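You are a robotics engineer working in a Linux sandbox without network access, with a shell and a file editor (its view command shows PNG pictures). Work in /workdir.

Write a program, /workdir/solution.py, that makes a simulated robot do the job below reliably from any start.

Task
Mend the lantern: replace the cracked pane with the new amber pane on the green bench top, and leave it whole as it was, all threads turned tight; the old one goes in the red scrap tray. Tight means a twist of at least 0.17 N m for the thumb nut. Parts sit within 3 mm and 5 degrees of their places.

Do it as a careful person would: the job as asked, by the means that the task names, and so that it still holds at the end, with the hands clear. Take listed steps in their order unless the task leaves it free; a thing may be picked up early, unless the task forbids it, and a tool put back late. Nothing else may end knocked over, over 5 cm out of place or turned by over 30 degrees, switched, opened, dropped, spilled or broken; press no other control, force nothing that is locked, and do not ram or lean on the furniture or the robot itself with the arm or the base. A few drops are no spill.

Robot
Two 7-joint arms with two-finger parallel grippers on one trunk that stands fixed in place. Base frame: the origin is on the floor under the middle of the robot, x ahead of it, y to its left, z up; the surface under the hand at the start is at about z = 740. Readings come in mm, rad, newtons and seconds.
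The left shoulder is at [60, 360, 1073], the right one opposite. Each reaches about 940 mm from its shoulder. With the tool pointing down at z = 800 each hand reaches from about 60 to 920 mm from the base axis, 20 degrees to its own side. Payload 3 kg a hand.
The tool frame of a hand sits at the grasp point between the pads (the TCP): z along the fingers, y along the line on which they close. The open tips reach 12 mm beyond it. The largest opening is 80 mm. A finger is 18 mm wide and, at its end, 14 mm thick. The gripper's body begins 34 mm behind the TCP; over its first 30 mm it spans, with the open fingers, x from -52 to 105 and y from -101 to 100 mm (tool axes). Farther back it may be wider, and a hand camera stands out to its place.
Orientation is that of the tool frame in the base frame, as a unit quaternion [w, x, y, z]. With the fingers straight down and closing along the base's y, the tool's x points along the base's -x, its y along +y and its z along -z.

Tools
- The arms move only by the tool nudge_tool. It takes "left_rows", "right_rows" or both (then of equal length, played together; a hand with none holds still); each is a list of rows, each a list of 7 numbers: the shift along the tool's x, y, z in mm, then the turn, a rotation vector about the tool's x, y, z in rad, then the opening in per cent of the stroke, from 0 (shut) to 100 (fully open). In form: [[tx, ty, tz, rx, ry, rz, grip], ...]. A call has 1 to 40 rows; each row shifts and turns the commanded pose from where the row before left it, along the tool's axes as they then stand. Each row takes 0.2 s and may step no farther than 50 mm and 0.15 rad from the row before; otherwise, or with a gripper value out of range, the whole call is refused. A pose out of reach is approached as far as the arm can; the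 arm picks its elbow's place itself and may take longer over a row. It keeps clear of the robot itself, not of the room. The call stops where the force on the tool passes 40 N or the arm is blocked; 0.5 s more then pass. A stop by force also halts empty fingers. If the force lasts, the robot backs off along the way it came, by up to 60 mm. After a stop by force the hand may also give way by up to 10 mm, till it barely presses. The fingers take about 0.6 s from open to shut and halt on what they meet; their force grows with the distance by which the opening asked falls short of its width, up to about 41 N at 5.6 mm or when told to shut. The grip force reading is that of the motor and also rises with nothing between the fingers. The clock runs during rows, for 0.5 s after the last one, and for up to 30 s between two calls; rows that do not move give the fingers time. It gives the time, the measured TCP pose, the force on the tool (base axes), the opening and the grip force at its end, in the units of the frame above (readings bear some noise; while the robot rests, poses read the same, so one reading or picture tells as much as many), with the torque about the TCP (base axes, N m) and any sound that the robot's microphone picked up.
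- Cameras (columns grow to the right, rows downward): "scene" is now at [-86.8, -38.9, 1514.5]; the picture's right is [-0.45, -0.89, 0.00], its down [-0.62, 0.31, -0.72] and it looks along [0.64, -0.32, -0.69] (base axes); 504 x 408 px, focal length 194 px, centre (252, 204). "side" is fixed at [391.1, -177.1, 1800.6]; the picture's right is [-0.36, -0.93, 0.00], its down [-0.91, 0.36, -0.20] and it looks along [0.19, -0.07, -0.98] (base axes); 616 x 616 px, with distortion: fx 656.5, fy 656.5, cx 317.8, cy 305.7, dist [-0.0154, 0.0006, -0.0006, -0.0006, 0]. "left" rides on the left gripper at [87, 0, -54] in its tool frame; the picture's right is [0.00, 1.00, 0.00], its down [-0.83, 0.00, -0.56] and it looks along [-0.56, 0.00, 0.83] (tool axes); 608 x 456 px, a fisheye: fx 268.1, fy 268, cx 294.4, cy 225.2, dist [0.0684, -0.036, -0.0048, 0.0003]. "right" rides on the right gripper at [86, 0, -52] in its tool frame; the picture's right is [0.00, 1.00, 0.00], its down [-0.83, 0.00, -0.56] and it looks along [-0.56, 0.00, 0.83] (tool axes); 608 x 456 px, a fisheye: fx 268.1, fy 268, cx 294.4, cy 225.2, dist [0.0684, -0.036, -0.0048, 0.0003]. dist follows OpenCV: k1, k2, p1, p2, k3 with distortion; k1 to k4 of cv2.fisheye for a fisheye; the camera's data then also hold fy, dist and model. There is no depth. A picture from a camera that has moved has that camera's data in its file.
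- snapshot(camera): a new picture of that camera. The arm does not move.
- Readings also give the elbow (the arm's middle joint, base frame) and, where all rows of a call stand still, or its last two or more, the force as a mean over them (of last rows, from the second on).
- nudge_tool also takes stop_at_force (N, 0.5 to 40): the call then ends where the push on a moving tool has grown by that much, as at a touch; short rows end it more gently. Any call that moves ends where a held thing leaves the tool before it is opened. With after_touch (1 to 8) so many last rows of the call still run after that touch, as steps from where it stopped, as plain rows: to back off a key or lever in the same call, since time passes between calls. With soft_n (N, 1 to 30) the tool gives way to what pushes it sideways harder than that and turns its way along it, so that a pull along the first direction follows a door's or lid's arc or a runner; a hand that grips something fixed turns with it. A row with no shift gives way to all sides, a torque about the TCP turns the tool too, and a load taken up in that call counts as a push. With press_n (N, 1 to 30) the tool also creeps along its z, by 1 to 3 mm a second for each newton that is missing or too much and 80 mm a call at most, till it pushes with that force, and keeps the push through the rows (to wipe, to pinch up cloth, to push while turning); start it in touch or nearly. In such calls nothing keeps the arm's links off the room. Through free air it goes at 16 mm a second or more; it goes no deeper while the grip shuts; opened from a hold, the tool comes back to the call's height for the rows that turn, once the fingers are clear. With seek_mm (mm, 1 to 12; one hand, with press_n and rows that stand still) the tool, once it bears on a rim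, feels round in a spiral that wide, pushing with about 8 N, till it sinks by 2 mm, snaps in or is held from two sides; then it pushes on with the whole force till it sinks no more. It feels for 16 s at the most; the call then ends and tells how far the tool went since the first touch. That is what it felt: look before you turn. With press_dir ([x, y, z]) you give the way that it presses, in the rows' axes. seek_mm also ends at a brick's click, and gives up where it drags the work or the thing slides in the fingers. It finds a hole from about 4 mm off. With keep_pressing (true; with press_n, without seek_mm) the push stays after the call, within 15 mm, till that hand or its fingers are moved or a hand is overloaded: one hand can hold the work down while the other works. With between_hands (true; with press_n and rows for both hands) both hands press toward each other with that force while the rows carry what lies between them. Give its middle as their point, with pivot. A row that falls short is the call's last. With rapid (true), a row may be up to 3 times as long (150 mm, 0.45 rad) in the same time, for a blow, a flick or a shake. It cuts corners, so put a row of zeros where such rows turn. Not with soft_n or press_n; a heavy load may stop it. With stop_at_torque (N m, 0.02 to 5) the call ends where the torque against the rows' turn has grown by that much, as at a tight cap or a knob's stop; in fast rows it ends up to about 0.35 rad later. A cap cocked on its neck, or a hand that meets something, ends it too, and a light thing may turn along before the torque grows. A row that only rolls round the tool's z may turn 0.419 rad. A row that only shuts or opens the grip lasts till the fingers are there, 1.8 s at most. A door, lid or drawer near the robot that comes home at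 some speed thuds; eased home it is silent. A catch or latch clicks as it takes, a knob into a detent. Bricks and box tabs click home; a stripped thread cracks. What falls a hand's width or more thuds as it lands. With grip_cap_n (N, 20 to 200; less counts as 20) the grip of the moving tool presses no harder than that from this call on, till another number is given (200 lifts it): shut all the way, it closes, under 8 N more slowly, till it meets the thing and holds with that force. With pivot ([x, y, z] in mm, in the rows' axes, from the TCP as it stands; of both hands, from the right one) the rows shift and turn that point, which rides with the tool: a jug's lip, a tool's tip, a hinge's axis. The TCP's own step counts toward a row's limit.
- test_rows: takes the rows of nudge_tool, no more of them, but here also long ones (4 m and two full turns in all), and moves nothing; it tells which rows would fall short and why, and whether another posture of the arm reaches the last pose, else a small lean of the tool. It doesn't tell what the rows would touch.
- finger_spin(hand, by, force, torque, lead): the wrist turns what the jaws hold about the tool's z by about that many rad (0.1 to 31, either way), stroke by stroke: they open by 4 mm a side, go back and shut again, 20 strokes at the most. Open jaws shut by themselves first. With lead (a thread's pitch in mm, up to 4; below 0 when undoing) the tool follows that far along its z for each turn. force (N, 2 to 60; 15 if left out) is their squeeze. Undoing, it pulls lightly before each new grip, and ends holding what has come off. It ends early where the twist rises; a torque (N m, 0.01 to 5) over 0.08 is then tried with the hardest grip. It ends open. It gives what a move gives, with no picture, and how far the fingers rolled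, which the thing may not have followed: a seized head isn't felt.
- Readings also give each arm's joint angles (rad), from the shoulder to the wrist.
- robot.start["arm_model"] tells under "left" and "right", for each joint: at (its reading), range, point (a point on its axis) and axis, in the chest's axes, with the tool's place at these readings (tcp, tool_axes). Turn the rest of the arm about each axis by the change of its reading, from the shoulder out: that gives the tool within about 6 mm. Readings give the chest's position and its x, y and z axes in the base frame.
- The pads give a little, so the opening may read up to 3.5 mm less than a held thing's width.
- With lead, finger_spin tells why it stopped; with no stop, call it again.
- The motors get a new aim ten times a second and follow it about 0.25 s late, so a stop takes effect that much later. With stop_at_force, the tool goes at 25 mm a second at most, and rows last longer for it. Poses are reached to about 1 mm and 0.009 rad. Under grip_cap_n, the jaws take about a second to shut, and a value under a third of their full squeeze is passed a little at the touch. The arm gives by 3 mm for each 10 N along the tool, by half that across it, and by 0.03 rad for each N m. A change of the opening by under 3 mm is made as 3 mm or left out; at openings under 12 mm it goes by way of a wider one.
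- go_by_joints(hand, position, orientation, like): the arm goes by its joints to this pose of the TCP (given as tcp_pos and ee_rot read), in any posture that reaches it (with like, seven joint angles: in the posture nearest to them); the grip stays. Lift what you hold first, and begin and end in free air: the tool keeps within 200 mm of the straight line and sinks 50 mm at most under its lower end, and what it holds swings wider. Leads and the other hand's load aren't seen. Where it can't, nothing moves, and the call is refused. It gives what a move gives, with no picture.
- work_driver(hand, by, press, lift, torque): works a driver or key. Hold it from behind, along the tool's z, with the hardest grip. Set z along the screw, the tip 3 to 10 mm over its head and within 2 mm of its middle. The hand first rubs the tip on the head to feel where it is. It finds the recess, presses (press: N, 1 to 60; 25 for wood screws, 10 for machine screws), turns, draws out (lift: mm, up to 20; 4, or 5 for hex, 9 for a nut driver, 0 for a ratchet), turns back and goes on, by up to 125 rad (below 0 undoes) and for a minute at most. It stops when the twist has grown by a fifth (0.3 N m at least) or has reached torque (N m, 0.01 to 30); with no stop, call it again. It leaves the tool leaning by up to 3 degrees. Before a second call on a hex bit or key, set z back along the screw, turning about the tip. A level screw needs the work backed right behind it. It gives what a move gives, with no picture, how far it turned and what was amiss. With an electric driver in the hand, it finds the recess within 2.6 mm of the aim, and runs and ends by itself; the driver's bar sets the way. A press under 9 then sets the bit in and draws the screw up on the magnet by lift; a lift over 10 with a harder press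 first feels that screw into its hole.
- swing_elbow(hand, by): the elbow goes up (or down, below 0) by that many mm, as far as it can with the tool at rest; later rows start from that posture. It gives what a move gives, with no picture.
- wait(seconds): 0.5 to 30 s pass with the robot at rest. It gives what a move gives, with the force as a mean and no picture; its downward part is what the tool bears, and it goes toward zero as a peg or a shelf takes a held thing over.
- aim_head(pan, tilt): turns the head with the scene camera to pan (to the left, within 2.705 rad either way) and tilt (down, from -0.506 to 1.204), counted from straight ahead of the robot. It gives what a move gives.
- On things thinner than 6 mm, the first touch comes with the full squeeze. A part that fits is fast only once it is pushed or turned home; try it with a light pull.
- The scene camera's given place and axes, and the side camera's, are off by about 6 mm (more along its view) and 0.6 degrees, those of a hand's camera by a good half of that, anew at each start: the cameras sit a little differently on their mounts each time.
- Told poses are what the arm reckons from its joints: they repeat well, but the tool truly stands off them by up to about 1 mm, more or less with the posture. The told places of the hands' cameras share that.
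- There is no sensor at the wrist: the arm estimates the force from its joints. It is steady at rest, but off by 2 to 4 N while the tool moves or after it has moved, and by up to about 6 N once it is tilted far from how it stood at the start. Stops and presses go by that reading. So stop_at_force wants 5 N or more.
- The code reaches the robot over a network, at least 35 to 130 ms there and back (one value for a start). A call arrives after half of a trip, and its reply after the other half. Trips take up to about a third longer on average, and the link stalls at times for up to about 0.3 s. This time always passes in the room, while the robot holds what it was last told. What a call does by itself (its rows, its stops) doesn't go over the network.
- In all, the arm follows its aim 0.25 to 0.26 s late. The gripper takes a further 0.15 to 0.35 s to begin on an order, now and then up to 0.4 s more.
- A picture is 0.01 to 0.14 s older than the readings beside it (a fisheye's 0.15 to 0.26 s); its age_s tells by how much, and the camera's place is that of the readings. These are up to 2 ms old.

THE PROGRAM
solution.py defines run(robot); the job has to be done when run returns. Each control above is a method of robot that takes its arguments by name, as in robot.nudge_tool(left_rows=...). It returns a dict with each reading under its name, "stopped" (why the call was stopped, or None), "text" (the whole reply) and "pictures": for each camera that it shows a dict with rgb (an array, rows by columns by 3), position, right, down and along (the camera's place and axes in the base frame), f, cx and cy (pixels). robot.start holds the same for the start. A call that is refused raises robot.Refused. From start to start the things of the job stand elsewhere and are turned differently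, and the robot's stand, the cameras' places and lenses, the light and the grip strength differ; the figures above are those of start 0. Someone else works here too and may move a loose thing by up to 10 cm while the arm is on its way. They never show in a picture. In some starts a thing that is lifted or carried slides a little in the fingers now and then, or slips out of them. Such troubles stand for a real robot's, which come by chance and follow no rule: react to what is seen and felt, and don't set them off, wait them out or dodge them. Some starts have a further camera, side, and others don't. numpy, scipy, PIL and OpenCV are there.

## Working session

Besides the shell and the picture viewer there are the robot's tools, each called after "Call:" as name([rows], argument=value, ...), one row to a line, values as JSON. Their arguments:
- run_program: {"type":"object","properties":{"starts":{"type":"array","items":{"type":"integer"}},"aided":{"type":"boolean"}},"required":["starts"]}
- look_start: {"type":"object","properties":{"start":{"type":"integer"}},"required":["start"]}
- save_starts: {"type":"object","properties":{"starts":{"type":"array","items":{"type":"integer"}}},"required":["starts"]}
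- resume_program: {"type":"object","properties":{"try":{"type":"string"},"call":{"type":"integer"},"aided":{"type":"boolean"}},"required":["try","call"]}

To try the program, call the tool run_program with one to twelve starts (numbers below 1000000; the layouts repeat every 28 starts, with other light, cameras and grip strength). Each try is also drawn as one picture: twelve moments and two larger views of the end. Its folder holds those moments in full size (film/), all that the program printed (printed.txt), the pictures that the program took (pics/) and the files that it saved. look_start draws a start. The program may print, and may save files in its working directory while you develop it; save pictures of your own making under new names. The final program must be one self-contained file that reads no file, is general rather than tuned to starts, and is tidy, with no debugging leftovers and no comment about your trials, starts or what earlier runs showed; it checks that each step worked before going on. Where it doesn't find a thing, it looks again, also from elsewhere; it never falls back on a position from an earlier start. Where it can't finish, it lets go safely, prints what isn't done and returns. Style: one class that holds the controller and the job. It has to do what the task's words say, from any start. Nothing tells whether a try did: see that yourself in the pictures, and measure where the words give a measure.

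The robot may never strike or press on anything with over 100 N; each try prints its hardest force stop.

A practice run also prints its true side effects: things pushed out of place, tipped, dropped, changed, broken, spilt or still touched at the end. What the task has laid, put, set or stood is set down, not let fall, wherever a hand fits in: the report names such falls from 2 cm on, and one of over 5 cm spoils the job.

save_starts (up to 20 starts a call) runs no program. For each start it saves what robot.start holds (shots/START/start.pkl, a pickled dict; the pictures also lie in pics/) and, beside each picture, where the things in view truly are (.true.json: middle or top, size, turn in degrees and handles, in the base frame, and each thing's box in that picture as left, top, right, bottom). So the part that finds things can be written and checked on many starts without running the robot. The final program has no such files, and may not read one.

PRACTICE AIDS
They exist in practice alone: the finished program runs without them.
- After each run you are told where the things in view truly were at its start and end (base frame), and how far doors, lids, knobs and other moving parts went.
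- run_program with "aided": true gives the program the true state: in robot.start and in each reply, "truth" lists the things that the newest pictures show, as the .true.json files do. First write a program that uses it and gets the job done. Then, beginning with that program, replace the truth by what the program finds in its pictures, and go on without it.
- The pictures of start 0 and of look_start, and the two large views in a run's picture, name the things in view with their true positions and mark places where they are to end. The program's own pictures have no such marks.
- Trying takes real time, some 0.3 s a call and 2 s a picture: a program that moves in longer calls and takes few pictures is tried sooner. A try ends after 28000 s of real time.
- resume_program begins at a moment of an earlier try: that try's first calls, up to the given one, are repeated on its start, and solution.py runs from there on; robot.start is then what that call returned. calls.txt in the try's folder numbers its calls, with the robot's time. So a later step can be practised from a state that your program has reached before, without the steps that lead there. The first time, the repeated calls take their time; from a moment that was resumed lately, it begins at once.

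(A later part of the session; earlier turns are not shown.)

Call:
run_program(starts=[1000,1001,1002,1003,1004,1005,1006,1007,1008,1009], aided=false)

```text
start 1000: the program ran to its end; ended at 757 s after 399 calls; force stops 0; side effects: none; picture: runs/075_start1000/film.png
truly, at the start (base frame, mm): white lantern middle [480.0, -256.0, 807.0], turned -119.0 degrees; amber pane middle [505.0, -211.0, 795.0], turned -29.0 degrees; amber pane middle [455.0, -302.0, 795.0], turned -29.0 degrees; amber pane middle [570.0, -605.0, 791.0], turned -90.0 degrees; lantern frame middle [480.0, -256.0, 847.0], turned -119.0 degrees; lantern roof middle [480.0, -256.0, 878.0], turned -119.0 degrees; thumb nut middle [459.0, -186.0, 871.0], turned -119.0 degrees; thumb nut middle [500.0, -327.0, 871.0], turned -119.0 degrees; cracked pane middle [434.0, -231.0, 795.0], turned -119.0 degrees; red scrap tray top [430.0, -620.0, 744.0], turned -90.0 degrees; light switch rocker middle [835.0, 150.0, 1193.0], turned to 7.0 degrees (shut -7.0, open 7.0); leaflet middle [667.0, -238.0, 885.0], turned -93.0 degrees; red scrap tray middle [430.0, -620.0, 752.0], turned -90.0 degrees
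truly, at the end (base frame, mm): white lantern middle [477.0, -256.0, 807.0], turned -127.0 degrees; amber pane middle [508.0, -214.0, 795.0], turned -37.0 degrees; amber pane middle [446.0, -297.0, 795.0], turned -37.0 degrees; amber pane middle [436.0, -224.0, 795.0], turned 53.0 degrees; lantern frame middle [477.0, -256.0, 847.0], turned -126.0 degrees; lantern roof middle [477.0, -256.0, 878.0], turned -126.0 degrees; thumb nut middle [466.0, -183.0, 871.0], turned -73.0 degrees; thumb nut middle [488.0, -328.0, 871.0], turned -146.0 degrees; cracked pane middle [430.0, -624.0, 746.0], turned 165.0 degrees; red scrap tray top [430.0, -620.0, 744.0], turned -90.0 degrees; leaflet middle [667.0, -238.0, 885.0], turned -93.0 degrees
truly, parts that move: light switch rocker turns from -7 (shut) to 7 (open) degrees: 7 at the start, 7 to 7 on the way, 7 at the end
The lantern is mended.

start 1001: the program ran to its end; ended at 817 s after 438 calls; force stops 0; side effects: none; picture: runs/075_start1001/film.png
truly, at the start (base frame, mm): white lantern middle [588.0, -133.0, 807.0], turned -29.0 degrees; amber pane middle [543.0, -108.0, 795.0], turned 61.0 degrees; amber pane middle [620.0, -505.0, 791.0], turned -90.0 degrees; lantern frame middle [588.0, -133.0, 847.0], turned -29.0 degrees; lantern roof middle [588.0, -133.0, 878.0], turned -29.0 degrees; thumb nut middle [518.0, -153.0, 871.0], turned -29.0 degrees; thumb nut middle [659.0, -114.0, 871.0], turned -29.0 degrees; cracked pane middle [563.0, -179.0, 795.0], turned -29.0 degrees; red scrap tray top [491.0, -456.0, 744.0], turned -126.0 degrees; leaflet middle [795.0, -50.0, 885.0], turned -95.0 degrees; red scrap tray middle [491.0, -456.0, 752.0], turned -126.0 degrees
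truly, at the end (base frame, mm): white lantern middle [594.0, -128.0, 807.0], turned -32.0 degrees; amber pane middle [549.0, -101.0, 795.0], turned 58.0 degrees; amber pane middle [566.0, -172.0, 795.0], turned -32.0 degrees; lantern frame middle [594.0, -128.0, 847.0], turned -32.0 degrees; lantern roof middle [593.0, -128.0, 878.0], turned -32.0 degrees; thumb nut middle [522.0, -145.0, 871.0], turned -4.0 degrees; thumb nut middle [665.0, -112.0, 871.0], turned 148.0 degrees; cracked pane middle [493.0, -452.0, 746.0], turned -21.0 degrees; red scrap tray top [491.0, -456.0, 744.0], turned -126.0 degrees; red scrap tray middle [491.0, -456.0, 752.0], turned -126.0 degrees
The lantern is mended.

start 1002: the program ran to its end; ended at 756 s after 381 calls; force stops 0; side effects: none; picture: runs/075_start1002/film.png
truly, at the start (base frame, mm): white lantern middle [440.0, -191.0, 807.0], turned -88.0 degrees; amber pane middle [491.0, -190.0, 795.0], turned -88.0 degrees; amber pane middle [438.0, -139.0, 795.0], turned 2.0 degrees; amber pane middle [441.0, -243.0, 795.0], turned 2.0 degrees; amber pane middle [570.0, -505.0, 791.0], turned -90.0 degrees; lantern frame middle [440.0, -191.0, 847.0], turned -88.0 degrees; lantern roof middle [440.0, -191.0, 878.0], turned -88.0 degrees; thumb nut middle [386.0, -141.0, 871.0], turned -88.0 degrees; thumb nut middle [493.0, -242.0, 871.0], turned -88.0 degrees; cracked pane middle [388.0, -193.0, 795.0], turned -88.0 degrees; red scrap tray top [448.0, -467.0, 744.0], turned -14.0 degrees; leaflet middle [703.0, -61.0, 885.0], turned -79.0 degrees; red scrap tray middle [448.0, -467.0, 752.0], turned -14.0 degrees
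truly, at the end (base frame, mm): white lantern middle [443.0, -194.0, 807.0], turned -93.0 degrees; amber pane middle [495.0, -196.0, 795.0], turned -92.0 degrees; amber pane middle [446.0, -142.0, 795.0], turned -3.0 degrees; amber pane middle [441.0, -246.0, 795.0], turned -3.0 degrees; amber pane middle [391.0, -192.0, 795.0], turned 87.0 degrees; lantern frame middle [443.0, -194.0, 847.0], turned -93.0 degrees; lantern roof middle [444.0, -194.0, 878.0], turned -93.0 degrees; thumb nut middle [393.0, -139.0, 871.0], turned -105.0 degrees; thumb nut middle [493.0, -248.0, 871.0], turned -85.0 degrees; cracked pane middle [447.0, -476.0, 746.0], turned -179.0 degrees; red scrap tray top [448.0, -473.0, 744.0], turned -14.0 degrees; red scrap tray middle [448.0, -473.0, 752.0], turned -14.0 degrees
The lantern is mended.

start 1003: the program ran to its end; ended at 798 s after 423 calls; force stops 0; side effects: none; picture: runs/075_start1003/film.png
truly, at the start (base frame, mm): white lantern middle [447.0, -340.0, 807.0], turned -122.0 degrees; amber pane middle [474.0, -296.0, 795.0], turned -32.0 degrees; amber pane middle [420.0, -385.0, 795.0], turned -32.0 degrees; amber pane middle [570.0, -555.0, 791.0], turned -90.0 degrees; lantern frame middle [447.0, -340.0, 847.0], turned -122.0 degrees; lantern roof middle [447.0, -340.0, 878.0], turned -122.0 degrees; thumb nut middle [430.0, -269.0, 871.0], turned -122.0 degrees; thumb nut middle [464.0, -412.0, 871.0], turned -122.0 degrees; cracked pane middle [403.0, -313.0, 795.0], turned -122.0 degrees; red scrap tray top [430.0, -570.0, 744.0], turned -90.0 degrees; red scrap tray middle [430.0, -570.0, 752.0], turned -90.0 degrees; leaflet middle [713.0, -162.0, 885.0], turned -99.0 degrees
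truly, at the end (base frame, mm): white lantern middle [448.0, -343.0, 807.0], turned -124.0 degrees; amber pane middle [477.0, -300.0, 795.0], turned -34.0 degrees; amber pane middle [405.0, -314.0, 795.0], turned 56.0 degrees; lantern frame middle [448.0, -343.0, 847.0], turned -124.0 degrees; lantern roof middle [448.0, -343.0, 878.0], turned -124.0 degrees; thumb nut middle [434.0, -271.0, 871.0], turned 173.0 degrees; thumb nut middle [461.0, -416.0, 871.0], turned -130.0 degrees; cracked pane middle [431.0, -572.0, 746.0], turned 165.0 degrees; red scrap tray top [430.0, -570.0, 744.0], turned -90.0 degrees
The lantern is mended.

start 1004: the program ran to its end; ended at 788 s after 403 calls; force stops 0; side effects: none; picture: runs/075_start1004/film.png
truly, at the start (base frame, mm): white lantern middle [707.0, 69.0, 807.0], turned -74.0 degrees; amber pane middle [693.0, 119.0, 795.0], turned 16.0 degrees; amber pane middle [722.0, 19.0, 795.0], turned 16.0 degrees; amber pane middle [902.0, -25.0, 791.0], turned -45.0 degrees; lantern frame middle [707.0, 69.0, 847.0], turned -74.0 degrees; lantern roof middle [707.0, 69.0, 878.0], turned -74.0 degrees; thumb nut middle [643.0, 105.0, 871.0], turned -74.0 degrees; thumb nut middle [772.0, 34.0, 871.0], turned -74.0 degrees; cracked pane middle [657.0, 55.0, 795.0], turned -74.0 degrees; red scrap tray top [813.0, -134.0, 744.0], turned -45.0 degrees; leaflet middle [741.0, 317.0, 885.0], turned -51.0 degrees; red scrap tray middle [813.0, -134.0, 752.0], turned -45.0 degrees
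truly, at the end (base frame, mm): white lantern middle [711.0, 69.0, 807.0], turned -81.0 degrees; amber pane middle [703.0, 120.0, 795.0], turned 9.0 degrees; amber pane middle [719.0, 17.0, 795.0], turned 9.0 degrees; amber pane middle [660.0, 60.0, 795.0], turned 99.0 degrees; lantern frame middle [710.0, 68.0, 847.0], turned -81.0 degrees; lantern roof middle [711.0, 69.0, 878.0], turned -81.0 degrees; thumb nut middle [651.0, 112.0, 871.0], turned 40.0 degrees; thumb nut middle [770.0, 26.0, 871.0], turned 45.0 degrees; cracked pane middle [808.0, -131.0, 746.0], turned -119.0 degrees; red scrap tray top [813.0, -134.0, 744.0], turned -45.0 degrees
The lantern is mended.

start 1005: the program ran to its end; ended at 708 s after 359 calls; force stops 0; side effects: none; picture: runs/075_start1005/film.png
truly, at the start (base frame, mm): white lantern middle [425.0, -257.0, 807.0], turned -140.0 degrees; amber pane middle [458.0, -297.0, 795.0], turned -140.0 degrees; amber pane middle [465.0, -223.0, 795.0], turned -50.0 degrees; amber pane middle [385.0, -290.0, 795.0], turned -50.0 degrees; amber pane middle [520.0, -605.0, 791.0], turned -90.0 degrees; lantern frame middle [425.0, -257.0, 847.0], turned -140.0 degrees; lantern roof middle [425.0, -257.0, 878.0], turned -140.0 degrees; thumb nut middle [432.0, -183.0, 871.0], turned -140.0 degrees; thumb nut middle [418.0, -330.0, 871.0], turned -140.0 degrees; cracked pane middle [392.0, -217.0, 795.0], turned -140.0 degrees; red scrap tray top [380.0, -620.0, 744.0], turned -90.0 degrees; leaflet middle [673.0, -138.0, 885.0], turned -79.0 degrees; red scrap tray middle [380.0, -620.0, 752.0], turned -90.0 degrees
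truly, at the end (base frame, mm): white lantern middle [425.0, -256.0, 807.0], turned -141.0 degrees; amber pane middle [457.0, -296.0, 795.0], turned -141.0 degrees; amber pane middle [465.0, -223.0, 795.0], turned -51.0 degrees; amber pane middle [384.0, -289.0, 795.0], turned -51.0 degrees; amber pane middle [393.0, -215.0, 795.0], turned 39.0 degrees; lantern frame middle [425.0, -255.0, 847.0], turned -141.0 degrees; lantern roof middle [425.0, -255.0, 878.0], turned -141.0 degrees; thumb nut middle [432.0, -182.0, 871.0], turned -100.0 degrees; thumb nut middle [351.0, -437.0, 752.0], turned 160.0 degrees; cracked pane middle [381.0, -620.0, 746.0], turned 165.0 degrees; red scrap tray top [380.0, -620.0, 744.0], turned -90.0 degrees
Stopped: a thumb nut lies where the fingers can't get round it. Not done: screw on the second nut, draw back.

start 1006: the program ran to its end; ended at 430 s after 189 calls; force stops 0; side effects: none; picture: runs/075_start1006/film.png
truly, at the start (base frame, mm): white lantern middle [591.0, 123.0, 807.0], turned -80.0 degrees; amber pane middle [582.0, 175.0, 795.0], turned 10.0 degrees; amber pane middle [599.0, 72.0, 795.0], turned 10.0 degrees; amber pane middle [866.0, -60.0, 791.0], turned -45.0 degrees; lantern frame middle [591.0, 123.0, 847.0], turned -80.0 degrees; lantern roof middle [591.0, 123.0, 878.0], turned -80.0 degrees; thumb nut middle [531.0, 166.0, 871.0], turned -80.0 degrees; thumb nut middle [650.0, 81.0, 871.0], turned -80.0 degrees; cracked pane middle [539.0, 115.0, 795.0], turned -80.0 degrees; red scrap tray top [718.0, -108.0, 744.0], turned 179.0 degrees; leaflet middle [667.0, 392.0, 885.0], turned -49.0 degrees; red scrap tray middle [718.0, -108.0, 752.0], turned 179.0 degrees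; light switch rocker middle [520.0, 662.0, 1193.0], turned to 7.0 degrees (shut -7.0, open 7.0)
truly, at the end (base frame, mm): white lantern middle [590.0, 123.0, 807.0], turned -80.0 degrees; amber pane middle [641.0, 132.0, 795.0], turned -80.0 degrees; amber pane middle [581.0, 175.0, 795.0], turned 10.0 degrees; amber pane middle [599.0, 72.0, 795.0], turned 10.0 degrees; amber pane middle [571.0, -42.0, 742.0], turned 44.0 degrees; lantern frame middle [486.0, 340.0, 747.0], turned -45.0 degrees; lantern roof middle [375.0, 212.0, 764.0], turned -135.0 degrees; thumb nut middle [566.0, 259.0, 751.0], turned -2.0 degrees; thumb nut middle [455.0, 115.0, 751.0], turned 104.0 degrees; cracked pane middle [719.0, -102.0, 746.0], turned -16.0 degrees; red scrap tray top [719.0, -103.0, 744.0], turned 179.0 degrees; leaflet middle [667.0, 392.0, 885.0], turned -49.0 degrees
truly, parts that move: light switch rocker turns from -7 (shut) to 7 (open) degrees: 7 at the start, 7 to 7 on the way, 7 at the end
Stopped: the new pane lies where the fingers can't get round it. Not done: put in the new pane, put on the frame, put on the roof, screw on the first nut, screw on the second nut, draw back.

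start 1007: the program ran to its end; ended at 798 s after 439 calls; force stops 0; side effects: none; picture: runs/075_start1007/film.png
truly, at the start (base frame, mm): white lantern middle [586.0, -203.0, 807.0], turned -22.0 degrees; amber pane middle [605.0, -155.0, 795.0], turned -22.0 degrees; amber pane middle [538.0, -184.0, 795.0], turned 68.0 degrees; amber pane middle [620.0, -505.0, 791.0], turned -90.0 degrees; lantern frame middle [586.0, -203.0, 847.0], turned -22.0 degrees; lantern roof middle [586.0, -203.0, 878.0], turned -22.0 degrees; thumb nut middle [518.0, -232.0, 871.0], turned -22.0 degrees; thumb nut middle [654.0, -174.0, 871.0], turned -22.0 degrees; cracked pane middle [566.0, -251.0, 795.0], turned -22.0 degrees; red scrap tray top [484.0, -415.0, 744.0], turned 152.0 degrees; leaflet middle [784.0, -89.0, 885.0], turned -92.0 degrees; light switch rocker middle [885.0, 250.0, 1193.0], turned to 7.0 degrees (shut -7.0, open 7.0); red scrap tray middle [484.0, -415.0, 752.0], turned 152.0 degrees
truly, at the end (base frame, mm): white lantern middle [585.0, -201.0, 807.0], turned -21.0 degrees; amber pane middle [604.0, -152.0, 795.0], turned -21.0 degrees; amber pane middle [536.0, -182.0, 795.0], turned 69.0 degrees; amber pane middle [566.0, -250.0, 795.0], turned -21.0 degrees; lantern frame middle [585.0, -202.0, 847.0], turned -21.0 degrees; lantern roof middle [585.0, -201.0, 878.0], turned -21.0 degrees; thumb nut middle [518.0, -231.0, 871.0], turned 8.0 degrees; thumb nut middle [653.0, -172.0, 871.0], turned 151.0 degrees; cracked pane middle [480.0, -423.0, 746.0], turned -27.0 degrees; red scrap tray top [484.0, -415.0, 744.0], turned 152.0 degrees; red scrap tray middle [484.0, -415.0, 752.0], turned 152.0 degrees
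truly, parts that move: light switch rocker turns from -7 (shut) to 7 (open) degrees: 7 at the start, 7 to 7 on the way, 7 at the end
The lantern is mended.

start 1008: the program ran to its end; ended at 887 s after 550 calls; force stops 0; side effects: none; picture: runs/075_start1008/film.png
truly, at the start (base frame, mm): white lantern middle [621.0, -303.0, 807.0], turned -50.0 degrees; amber pane middle [588.0, -264.0, 795.0], turned 40.0 degrees; amber pane middle [620.0, -505.0, 791.0], turned -90.0 degrees; lantern frame middle [621.0, -303.0, 847.0], turned -50.0 degrees; lantern roof middle [621.0, -303.0, 878.0], turned -50.0 degrees; thumb nut middle [548.0, -297.0, 871.0], turned -50.0 degrees; thumb nut middle [695.0, -309.0, 871.0], turned -50.0 degrees; cracked pane middle [582.0, -337.0, 795.0], turned -50.0 degrees; red scrap tray top [480.0, -520.0, 744.0], turned -90.0 degrees; leaflet middle [815.0, -152.0, 885.0], turned -93.0 degrees; red scrap tray middle [480.0, -520.0, 752.0], turned -90.0 degrees; light switch rocker middle [885.0, 250.0, 1193.0], turned to 7.0 degrees (shut -7.0, open 7.0)
truly, at the end (base frame, mm): white lantern middle [630.0, -289.0, 807.0], turned -58.0 degrees; amber pane middle [602.0, -245.0, 795.0], turned 32.0 degrees; amber pane middle [585.0, -316.0, 795.0], turned -58.0 degrees; lantern frame middle [630.0, -289.0, 847.0], turned -58.0 degrees; lantern roof middle [630.0, -289.0, 878.0], turned -58.0 degrees; thumb nut middle [558.0, -272.0, 871.0], turned -32.0 degrees; thumb nut middle [701.0, -306.0, 871.0], turned 172.0 degrees; cracked pane middle [480.0, -523.0, 746.0], turned -16.0 degrees; red scrap tray top [480.0, -520.0, 744.0], turned -90.0 degrees; red scrap tray middle [480.0, -520.0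, 752.0], turned -90.0 degrees
truly, parts that move: light switch rocker turns from -7 (shut) to 7 (open) degrees: 7 at the start, 7 to 7 on the way, 7 at the end
The lantern is mended.

start 1009: the program ran to its end; ended at 713 s after 387 calls; force stops 0; side effects: none; picture: runs/075_start1009/film.png
truly, at the start (base frame, mm): white lantern middle [561.0, -233.0, 807.0], turned -142.0 degrees; amber pane middle [520.0, -265.0, 795.0], turned -52.0 degrees; amber pane middle [620.0, -555.0, 791.0], turned -90.0 degrees; lantern frame middle [561.0, -233.0, 847.0], turned -142.0 degrees; lantern roof middle [561.0, -233.0, 878.0], turned -142.0 degrees; thumb nut middle [569.0, -160.0, 871.0], turned -142.0 degrees; thumb nut middle [552.0, -306.0, 871.0], turned -142.0 degrees; cracked pane middle [528.0, -192.0, 795.0], turned -142.0 degrees; red scrap tray top [480.0, -570.0, 744.0], turned -90.0 degrees; red scrap tray middle [480.0, -570.0, 752.0], turned -90.0 degrees; leaflet middle [772.0, -77.0, 885.0], turned -89.0 degrees
truly, at the end (base frame, mm): white lantern middle [562.0, -231.0, 807.0], turned -141.0 degrees; amber pane middle [521.0, -263.0, 795.0], turned -51.0 degrees; amber pane middle [530.0, -190.0, 795.0], turned 39.0 degrees; lantern frame middle [562.0, -230.0, 847.0], turned -141.0 degrees; lantern roof middle [561.0, -231.0, 878.0], turned -141.0 degrees; thumb nut middle [570.0, -158.0, 871.0], turned -96.0 degrees; thumb nut middle [554.0, -304.0, 871.0], turned -87.0 degrees; cracked pane middle [480.0, -575.0, 746.0], turned 165.0 degrees; red scrap tray top [480.0, -570.0, 744.0], turned -90.0 degrees
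The lantern is mended.
```

View /workdir/runs/075_start1005/film.png

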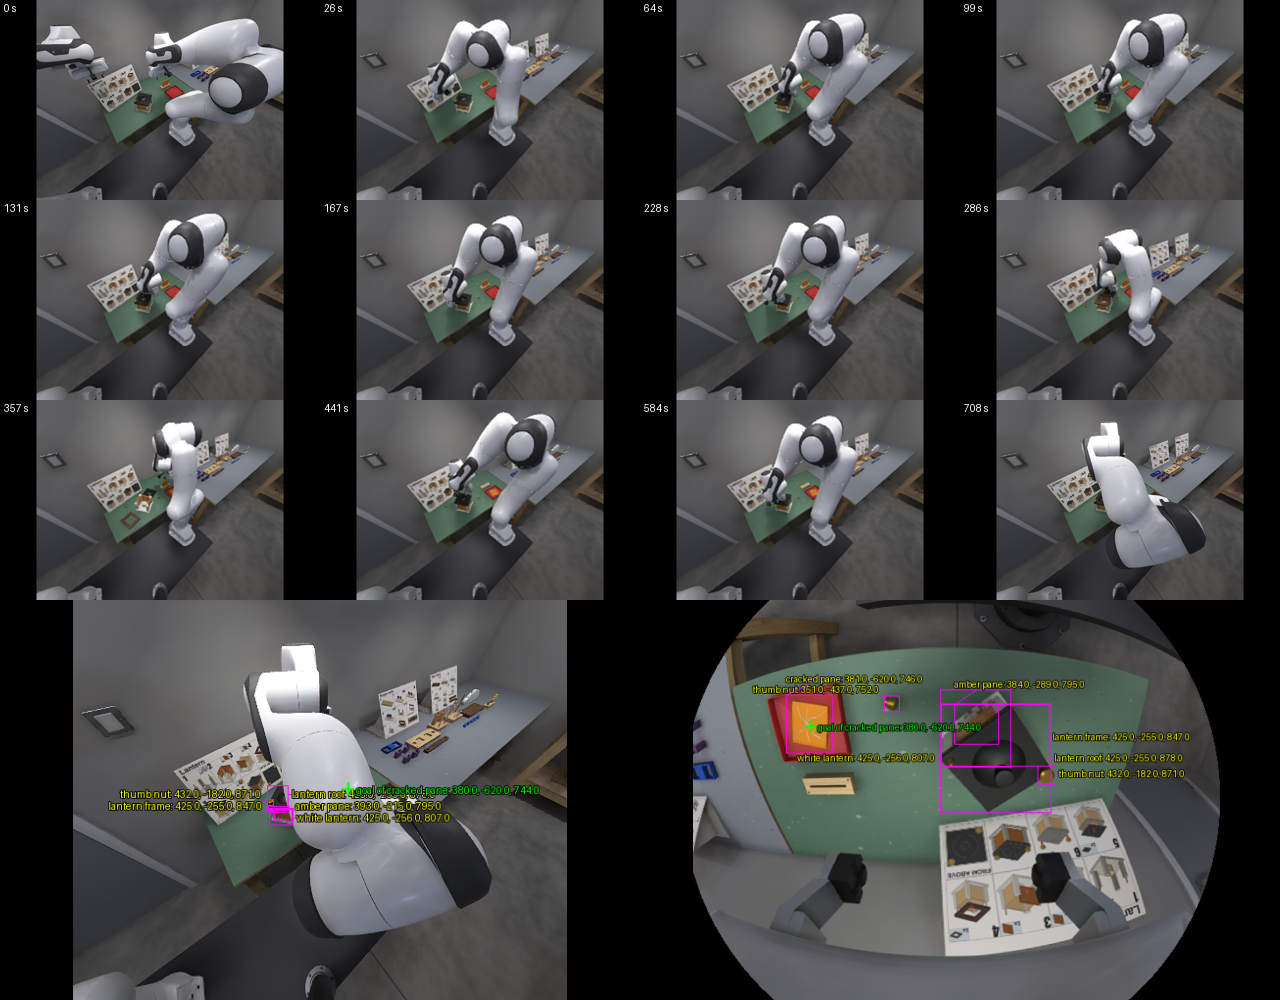

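View /workdir/runs/075_start1006/film.png

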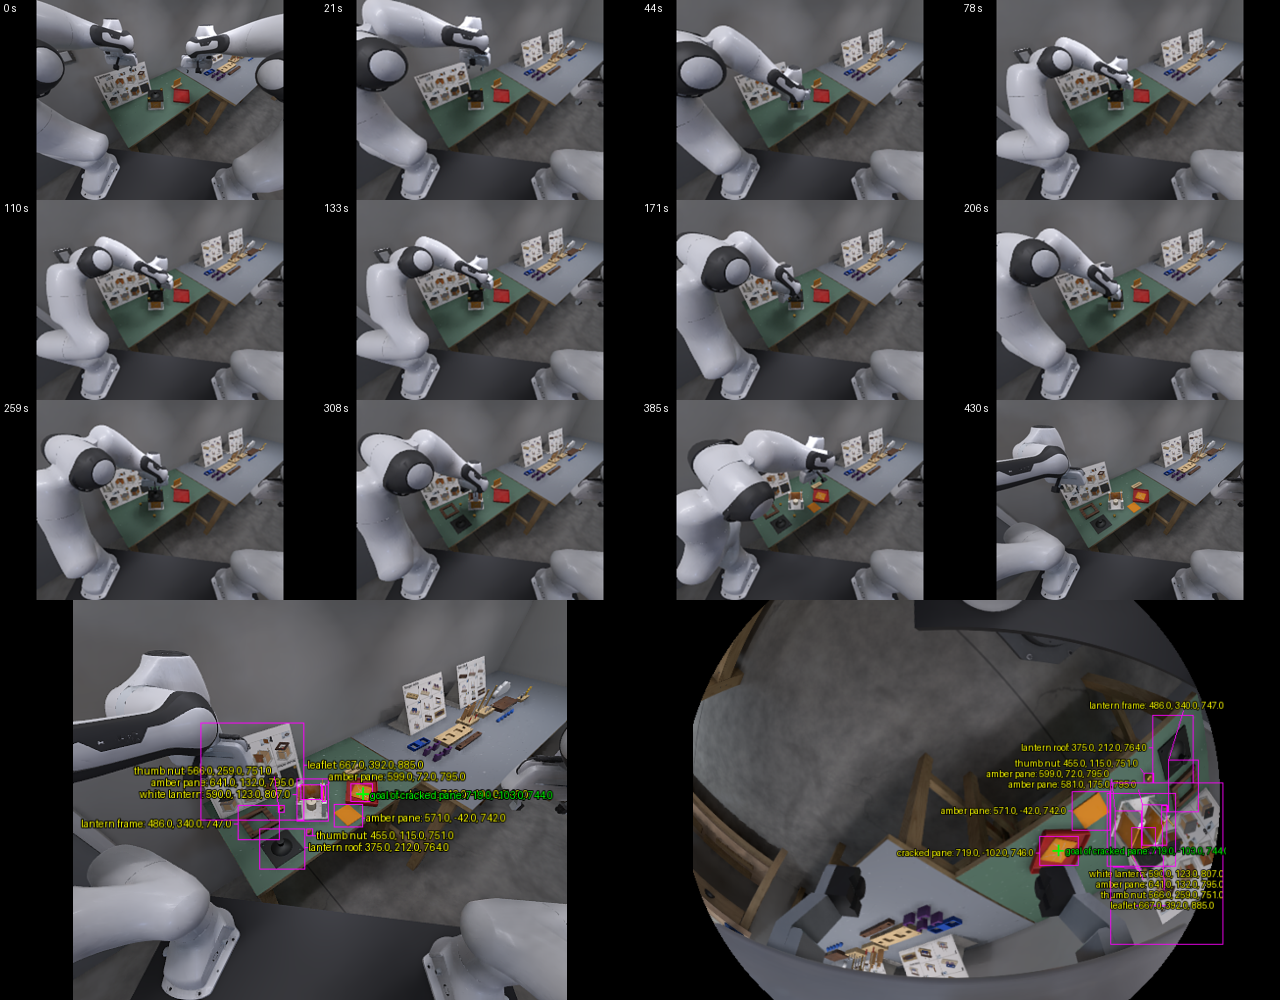

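```bash
cd /workdir; tail -32 runs/075_start1005/calls.txt | cut -c1-170; echo; tail -50 runs/075_start1006/calls.txt | cut -c1-170
```

```text
328 635.4 s nudge_tool
329 635.5 s snapshot
330 637.0 s nudge_tool
331 637.0 s snapshot
332 639.0 s nudge_tool
333 640.7 s nudge_tool
334 640.8 s snapshot
335 649.8 s nudge_tool
336 649.9 s snapshot
337 650.9 s nudge_tool
338 651.9 s nudge_tool
339 653.6 s nudge_tool
340 654.8 s nudge_tool
341 656.4 s nudge_tool
342 658.0 s nudge_tool
343 660.6 s nudge_tool
344 663.3 s nudge_tool
345 663.3 s snapshot
346 667.0 s nudge_tool
347 667.1 s snapshot
348 673.3 s nudge_tool
349 673.4 s snapshot
350 677.1 s nudge_tool
351 677.2 s snapshot
352 686.3 s nudge_tool
353 686.3 s snapshot
354 692.1 s nudge_tool
355 692.1 s snapshot
356 695.9 s nudge_tool
357 695.9 s snapshot
358 701.0 s nudge_tool
359 707.8 s nudge_tool

140 328.5 s nudge_tool
141 330.0 s nudge_tool
142 331.1 s nudge_tool
143 332.2 s nudge_tool
144 333.4 s nudge_tool
145 334.6 s nudge_tool
146 335.9 s nudge_tool
147 337.7 s nudge_tool
148 339.9 s nudge_tool
149 343.1 s nudge_tool
150 343.2 s snapshot
151 343.7 s test_rows
152 343.8 s test_rows
153 346.5 s nudge_tool
154 346.6 s snapshot
155 347.6 s nudge_tool
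156 349.5 s nudge_tool
157 350.7 s nudge_tool
158 352.3 s nudge_tool
159 353.8 s test_rows
160 360.4 s nudge_tool
161 360.5 s snapshot
162 362.1 s nudge_tool
163 364.2 s nudge_tool
164 365.5 s nudge_tool
165 367.0 s nudge_tool
166 369.2 s nudge_tool
167 371.0 s nudge_tool
168 371.1 s snapshot
169 372.7 s nudge_tool
170 375.4 s nudge_tool
171 378.0 s nudge_tool
172 381.0 s nudge_tool
173 381.1 s snapshot
174 384.9 s nudge_tool
175 384.9 s snapshot
176 390.8 s nudge_tool
177 390.9 s snapshot
178 394.7 s nudge_tool
179 394.8 s snapshot
180 401.6 s nudge_tool
181 401.6 s snapshot
182 405.4 s nudge_tool
183 405.5 s snapshot
184 411.8 s nudge_tool
185 411.8 s snapshot
186 415.6 s nudge_tool
187 415.7 s snapshot
188 421.8 s nudge_tool
189 429.8 s nudge_tool
```

```bash
cd /workdir && cat harness.py && cat stub.py && cp stub.py solution.py
```

```text
"""dev harness: logging + checkpoints around core.LanternMender"""
import sys,os,pickle,time,json,traceback,builtins
sys.path.insert(0,'/workdir')
import numpy as np, core
from core import *
np.set_printoptions(suppress=True,precision=2,linewidth=250)
LOG=None;QUIET=[];SHARES=[];STEP=[0]
def log(*a):
    global LOG
    if LOG is None: LOG=open('log.txt','w')
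    print(*a,file=LOG,flush=True)
class Proxy:
    def __init__(s,r,n0=0):
        s.r=r;s.n=n0;s.t=r.start.get('time_s',0);s.start=r.start;s.Refused=r.Refused;s.truth=r.start.get('truth',[]);s.m=None;s.snaps=0;s.verbose=True
    def heldlog(s):
        m=s.m;T=m.tool()@m.hold;h={'nut':11,'roof':24,'frame':7,'pane':43.5}[m.held.kind];c=carry_points(T,(0,0,h))
        t=min([t for t in s.truth if m.held.kind in t['name']] or [None],key=lambda t:t and np.linalg.norm(np.array(t['centre'])-c))
        if t:
            d=(np.array(t['centre'])-c)
            if np.linalg.norm(d)>3.5: log('    HELD off',d,'tilt',t['tilt'],round(np.degrees(tilt_of(T))))
    def __getattr__(s,name):
        f=getattr(s.r,name)
        def g(**k):
            o=f(**k);s.n+=1;s.t=o.get('time_s',s.t)
            if name=='snapshot': s.snaps+=1;s.truth=o.get('truth',[]);s.m and s.m.held and s.heldlog();log(f'  #{s.n} snap',*[f"[{t['name']} {t['centre']} yaw{t['yaw']} tilt{t['tilt']}]" for t in s.truth if t.get('tilt',0)>2 and not(s.m and s.m.held and s.m.held.kind in t['name'])])
            else:
                h=s.m.hand if s.m else 'right'
                extra=[l.replace('the force on the tool changed by as much as was asked','force').replace('; the commanded pose','|').split('|')[0].replace('stopped in ','').replace(' (right hand)','').replace(' (left hand)','')[:150] for l in o['text'].split('\n') if l and not l.startswith(('left','right','time_s','chest','head'))]
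                rows=k.get(h+'_rows',[])
                opt={a:b for a,b in k.items() if not a.endswith('_rows')}
                if name=='test_rows': log(f'  #{s.n} test',o['text'][:200].replace('\n',' '))
                if h+'_tcp_pos' in o and name!='test_rows': log(f"  #{s.n} [{s.t:.0f}] {name if name!='nudge_tool' else len(rows)} {opt or ''} p{o[h+'_tcp_pos']} F{o[h+'_contact_force']} Mz{o[h+'_moment'][2]} w{o[h+'_gripper_width']} q7 {o[h+'_joint angles'][6]} Q{[round(q,2) for q in o[h+'_joint angles'][:6]]} E{[round(q) for q in o[h+'_elbow']]}",*extra)
            return o
        return g
def fmt(T): return f"({T[0,3]:.1f},{T[1,3]:.1f},{T[2,3]:.1f} yaw{np.degrees(yaw_of(T)):.1f} tilt{np.degrees(np.arccos(min(1,abs(T[2,2])))):.1f})"
def install(m,P):
    f0=core.fit;BUSY=[0];mv=core.make_view;REC=open('fits.pkl','wb')
    def make_view(*a,**k):
        v=mv(*a,**k);v.k=P.snaps;v.n=P.n;return v
    core.make_view=make_view
    def fit(item,views,*a,**k):
        if BUSY[0]:
            r=f0(item,views,*a,**k);SHARES.append(r.share);return r
        if len(a)==4 and a[2]==(8,5,3,2,2): return f0(item,views,*a,**k)
        if k.get('reaches')==(6,2): 
            r=f0(item,views,*a,**k);QUIET.append(f'{r.count}/{r.share:.2f}');return r
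        rec=dict(item=thing(item.solids,item.T),views=[dict(k=v.k,n=v.n,mount=inverse(v.told)@v.T,hidden_by=v.hidden_by) for v in views],a=a,k=k,truth=P.truth,hand=m.hand)
        r=f0(item,views,*a,**k);rec['r']=r;pickle.dump(rec,REC);REC.flush();c=carry_points(r.T,np.mean([np.min([s.middle-s.half for s in item.solids[:1]],0),np.max([s.middle+s.half for s in item.solids[:1]],0)],0))
        T=[t for t in P.truth if 'centre' in t];tt=''
        want={id(NUT):'nut',id(ROOF):'roof',id(FRAME):'frame',id(TRAY):'tray'}.get(id(item.solids),'pane' if item.solids[0] is PANE[0] else 'white lantern')
        T=[t for t in T if want in t['name']]
        if T:
            t=min(T,key=lambda t:np.linalg.norm(np.array(t['centre'])-c))
            top=carry_points(r.T,[0,0,t['size'][2]/2]);tt=f" err{top-np.array(t['centre'])} {np.degrees(wrapped(yaw_of(r.T)-np.radians(t['yaw']),np.pi/2)):.1f} tilt{t['tilt']}"
        log(f"    fit {want} {len(views)}v share {r.share:.2f} n{r.count} {fmt(r.T)} moved{r.T[:3,3]-item.T[:3,3]}{tt}")
        return r
    core.fit=fit
    s0=core.search
    def search(*a,**k):
        r=s0(*a,**k);log('    search',a[1][0][0],*[f'{s:.2f}@{T[0,3]:.0f},{T[1,3]:.0f},{T[2,3]:.0f}/{np.degrees(yaw_of(T)):.0f}' for s,T in r]);return r
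    core.search=search
    p0=core.pane_shift
    def ps(v,T):
        r=p0(v,T);t=min([t for t in P.truth if t['name']=='amber pane'] or [dict(centre=[0,0,0])],key=lambda t:np.linalg.norm(np.array(t['centre'])-T[:3,3]));log('    pane_shift',r,'true',carry_points(inverse(T),t['centre']));return r
    core.pane_shift=ps
    c0=core.crack_share
    def crack(*a):
        r=c0(*a)
        if r>=0: log("    crack",fmt(a[1]),round(r,3))
        return r
    core.crack_share=crack
    b0=LanternMender.best_fit
    def best_fit(self,item,views,guesses,**k):
        BUSY[0]=len(guesses)>3;r=b0(self,item,views,guesses,**k)
        if BUSY[0]: log('    best of',len(guesses),f'{len(views)}v',f'{r.share:.2f}',r.count,r.count and fmt(r.T),r.count and r.T[:3,2],[(t['centre'],t['yaw'],t['tilt']) for t in P.truth if getattr(item,'kind','?') in t['name']])
        BUSY[0]=0;return r
    LanternMender.best_fit=best_fit
    SEE=open('see.pkl','wb')
    def meta(views): return [dict(k=v.k,n=v.n,mount=inverse(v.told)@v.T,hidden_by=v.hidden_by) for v in views]
    def mine(kind): return [(t['centre'],t['yaw'],t['tilt']) for t in P.truth if kind in t['name'] and 'centre' in t and not (kind=='pane' and t['centre'][2]==795 and t['tilt']==0)]
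    g0=core.sightings
    def sightings(views,solids,things,around):
        r=g0(views,solids,things,around);log('    sightings',len(views),np.round(r).tolist())
        pickle.dump(dict(what='sight',views=meta(views),solids=solids,things=things,around=around,truth=P.truth,r=r),SEE);SEE.flush();return r
    core.sightings=sightings
    o0=LanternMender.make_out;t0=core.tally;LAST=[0,[]]
    def tally(*a):
        LAST[0]=t0(*a);return LAST[0]
    core.tally=tally
    def make_out(self,part,views,place):
        rec=dict(what='make',views=meta(views),solids=part.solids,things=[thing(t.solids,t.T) for t in (self.bench,*self.things())],place=place,truth=P.truth,kind=part.kind)
        BUSY[0]=1;SHARES.clear();r=o0(self,part,views,place);BUSY[0]=0;rec['T']=part.T;pickle.dump(rec,SEE);SEE.flush()
        h={'nut':11,'roof':24,'frame':7,'pane':43.5}[part.kind]
        log('    MADE',part.kind,len(views),r and f'{carry_points(self.where(part),(0,0,h)).round(1).tolist()} yaw{np.degrees(yaw_of(self.where(part))):.0f} tilt{np.degrees(tilt_of(self.where(part))):.0f} seated{int(part.seated)}','best',max([(round(float(v+s),2),round(float(v),2)) for v,s in zip(LAST[0]@probes(part.solids)[1],SHARES)]),'TRUE',mine(part.kind));return r
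    LanternMender.make_out=make_out
    i0=LanternMender.sits_in_place
    def sits_in_place(self,part,views,least=0):
        f=f0(thing(part.solids,self.lantern.T@part.home),views,self.things(),SNUG,(3,2,2));log(f'    SITS {part.kind} {len(views)}v {f.share:.2f} n{f.count}');b=BUSY[0];BUSY[0]=1;r=i0(self,part,views,least);BUSY[0]=b;log("    sits",r);return r
    LanternMender.sits_in_place=sits_in_place
    a0=LanternMender.awkward_grasp
    def awkward_grasp(self,part):
        t=time.process_time();G=a0(self,part);T=self.where(part)@G;log(f'    awkward tip{lean_of(G):.2f} lean{lean_of(T):.2f} cam{T[2,0]:.2f} G{G[:3,3]} stretch{self.stretch(T):.0f} cpu{time.process_time()-t:.1f}');return G
    LanternMender.awkward_grasp=awkward_grasp
    for name in 'find take lift let_go park regrasp seat lower lay_in_tray unscrew screw_down dragged stroke_range comes_off check_hold calibrate'.split()+EXTRA:
        def wrap(name,f):
            def g(self,*a,**k):
                name=='dragged' or log(f' > {name}',*[getattr(x,'name','') for x in a]);r=f(self,*a,**k)
                if name=='check_hold': log('    hold',self.hold[:3,3],Rotation.from_matrix(self.hold[:3,:3]@np.diag([1,-1,-1])).as_rotvec().round(3).tolist())
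                elif name=='dragged': log(f' < dragged {r:.3f}',*QUIET[:6],[t['yaw'] for t in P.truth if t['name']=='white lantern']);QUIET.clear()
                elif r is not None and name!='calibrate': log(f' < {name}',r)
                return r
            return g
        if hasattr(LanternMender,name): setattr(LanternMender,name,wrap(name,getattr(LanternMender,name)))
EXTRA=['has_tipped','unwind','recover','set_right','give_up','tray_holds_pane']
def run(robot,resume=None,until=None,before=None):
    first=0
    if resume:
        ck=pickle.load(open(resume,'rb'));P=Proxy(robot,ck['n']);P.start=ck['start']
        m=LanternMender.__new__(LanternMender);m.__dict__.update(ck['vars']);m.robot=P;vars(m).setdefault('stray',None);first=ck['step']
        for p in m.parts:
            s=p.solids;vars(p).update(KINDS[p.kind]);vars(p).setdefault('misses',[]);p.solids=PANE+RACK if len(s)>len(p.solids) else p.solids
    else:
        P=Proxy(robot);m=LanternMender(P)
    P.m=m;install(m,P)
    if before: before(m)
    all_steps=m.steps;t0=time.time()
    def steps():
        out=[]
        for k,(name,f) in enumerate(all_steps()):
            if k<first or (until is not None and k>until): continue
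            def g(k=k,name=name,f=f):
                STEP[0]=k;log(f'== step {k} {name} call {P.n} t {P.t:.0f} real {time.time()-t0:.0f} cpu {time.process_time():.0f}')
                v={a:b for a,b in vars(m).items() if a!='robot' and not callable(b)}
                pickle.dump(dict(vars=v,n=P.n,step=k,start={a:b for a,b in P.start.items() if a!='pictures'}),open(f'ck{k}.pkl','wb'))
                try: f()
                except BaseException as e:
                    log('EXC',repr(e).replace('RuntimeError','Astray') if m.stray else repr(e),*[f.name for f in traceback.extract_tb(e.__traceback__) if f.name not in('g','<lambda>')]);raise
            out.append((name,g))
        return out
    m.steps=steps
    m.mend()
    log(f'== end call {P.n} t {P.t:.0f} real {time.time()-t0:.0f} cpu {time.process_time():.0f}')

def forced(chances,seed=0,times=(0.5,6)):
    """before-hook: open the fingers at a random moment after the first lift-off of a step"""
    def before(m):
        rng=np.random.default_rng(int(abs(m.robot.start['right_tcp_pos'][0])*100+abs(m.robot.start['left_tcp_pos'][1])*7)+seed)
        due=[None];done=set();p0=m.play;l0=m.lift;P=m.robot
        def lift():
            key=(id(m.held),STEP[0])
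            if key not in done:
                done.add(key)
                if rng.random()<chances.get(STEP[0],chances.get(m.held.kind,0)): due[0]=P.t+rng.uniform(*times)
            l0()
        def play(poses,openings=None,**k):
            if due[0] is not None and (not m.held or k): due[0]=None
            if due[0] is not None:
                n=max(0,int((due[0]-P.t)/0.2)-1)
                if n<min(len(poses),36):
                    due[0]=None;part,m.held=m.held,None;poses=(poses+poses[-1:]*3)[:n+3]
                    p0(poses,[0]*n+[part.width+10]*3);m.held=part;m.opening=0;log('  FORCED drop',part.kind,fmt(m.tool()))
                    m.lose(part,'forced')
            return p0(poses,openings,**k)
        m.play=play;m.lift=lift
    return before

def missing(steps=(7,8,9),by=3.5,times=1):
    """before-hook: the first lowering of these steps is aimed beside the place"""
    def before(m):
        l0=m.lower;done=[];rng=np.random.default_rng(int(abs(m.robot.start['right_tcp_pos'][0])*100+abs(m.robot.start['left_tcp_pos'][1])*7))
        def lower(goal,depth):
            if STEP[0] in steps and done.count(STEP[0])<times:
                done.append(STEP[0]);c=(goal@m.hold)[:3,3];a=rng.uniform(0,6.28)
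                off=pose(by*heading(a)*(2 if m.held.kind=='nut' else .6))@turned_about(c,rng.choice([-1,1])*by/73*.7*UP)
                log('  FORCED miss');goal=off@goal;m.move(at_height(goal,m.aim[2,3]),rest=2)
            return l0(goal,depth)
        m.lower=lower
    return before
import sys;sys.path.insert(0,"/workdir")
import harness
def run(robot):
    harness.run(robot)
```

Call:
run_program(starts=[1005,1006], aided=true)

```text
start 1005: the program ran to its end; ended at 762 s after 418 calls; force stops 0; side effects: none; picture: runs/076_start1005/film.png
truly, at the start (base frame, mm): white lantern middle [425.0, -257.0, 807.0], turned -140.0 degrees; amber pane middle [458.0, -297.0, 795.0], turned -140.0 degrees; amber pane middle [465.0, -223.0, 795.0], turned -50.0 degrees; amber pane middle [385.0, -290.0, 795.0], turned -50.0 degrees; amber pane middle [520.0, -605.0, 791.0], turned -90.0 degrees; lantern frame middle [425.0, -257.0, 847.0], turned -140.0 degrees; lantern roof middle [425.0, -257.0, 878.0], turned -140.0 degrees; thumb nut middle [432.0, -183.0, 871.0], turned -140.0 degrees; thumb nut middle [418.0, -330.0, 871.0], turned -140.0 degrees; cracked pane middle [392.0, -217.0, 795.0], turned -140.0 degrees; red scrap tray top [380.0, -620.0, 744.0], turned -90.0 degrees; leaflet middle [673.0, -138.0, 885.0], turned -79.0 degrees; red scrap tray middle [380.0, -620.0, 752.0], turned -90.0 degrees
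truly, at the end (base frame, mm): white lantern middle [425.0, -257.0, 807.0], turned -141.0 degrees; amber pane middle [458.0, -297.0, 795.0], turned -141.0 degrees; amber pane middle [465.0, -224.0, 795.0], turned -51.0 degrees; amber pane middle [385.0, -290.0, 795.0], turned -51.0 degrees; amber pane middle [392.0, -217.0, 795.0], turned 39.0 degrees; lantern frame middle [424.0, -256.0, 847.0], turned -140.0 degrees; lantern roof middle [424.0, -256.0, 878.0], turned -141.0 degrees; thumb nut middle [432.0, -184.0, 871.0], turned -99.0 degrees; thumb nut middle [418.0, -330.0, 871.0], turned -74.0 degrees; cracked pane middle [380.0, -620.0, 746.0], turned 165.0 degrees; red scrap tray top [380.0, -620.0, 744.0], turned -90.0 degrees
The lantern is mended.

start 1006: the program ran to its end; ended at 775 s after 432 calls; force stops 0; side effects: none; picture: runs/076_start1006/film.png
truly, at the start (base frame, mm): white lantern middle [591.0, 123.0, 807.0], turned -80.0 degrees; amber pane middle [582.0, 175.0, 795.0], turned 10.0 degrees; amber pane middle [599.0, 72.0, 795.0], turned 10.0 degrees; amber pane middle [866.0, -60.0, 791.0], turned -45.0 degrees; lantern frame middle [591.0, 123.0, 847.0], turned -80.0 degrees; lantern roof middle [591.0, 123.0, 878.0], turned -80.0 degrees; thumb nut middle [531.0, 166.0, 871.0], turned -80.0 degrees; thumb nut middle [650.0, 81.0, 871.0], turned -80.0 degrees; cracked pane middle [539.0, 115.0, 795.0], turned -80.0 degrees; red scrap tray top [718.0, -108.0, 744.0], turned 179.0 degrees; leaflet middle [667.0, 392.0, 885.0], turned -49.0 degrees; red scrap tray middle [718.0, -108.0, 752.0], turned 179.0 degrees; light switch rocker middle [520.0, 662.0, 1193.0], turned to 7.0 degrees (shut -7.0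, open 7.0)
truly, at the end (base frame, mm): white lantern middle [589.0, 125.0, 807.0], turned -81.0 degrees; amber pane middle [581.0, 176.0, 795.0], turned 9.0 degrees; amber pane middle [596.0, 73.0, 795.0], turned 9.0 degrees; amber pane middle [537.0, 118.0, 795.0], turned -81.0 degrees; lantern frame middle [588.0, 125.0, 847.0], turned -82.0 degrees; lantern roof middle [588.0, 125.0, 878.0], turned -81.0 degrees; thumb nut middle [530.0, 169.0, 871.0], turned 35.0 degrees; thumb nut middle [648.0, 82.0, 871.0], turned 41.0 degrees; cracked pane middle [716.0, -112.0, 746.0], turned -16.0 degrees; red scrap tray top [718.0, -104.0, 744.0], turned 179.0 degrees; leaflet middle [667.0, 392.0, 885.0], turned -49.0 degrees
truly, parts that move: light switch rocker turns from -7 (shut) to 7 (open) degrees: 7 at the start, 7 to 7 on the way, 7 at the end
The lantern is mended.
```

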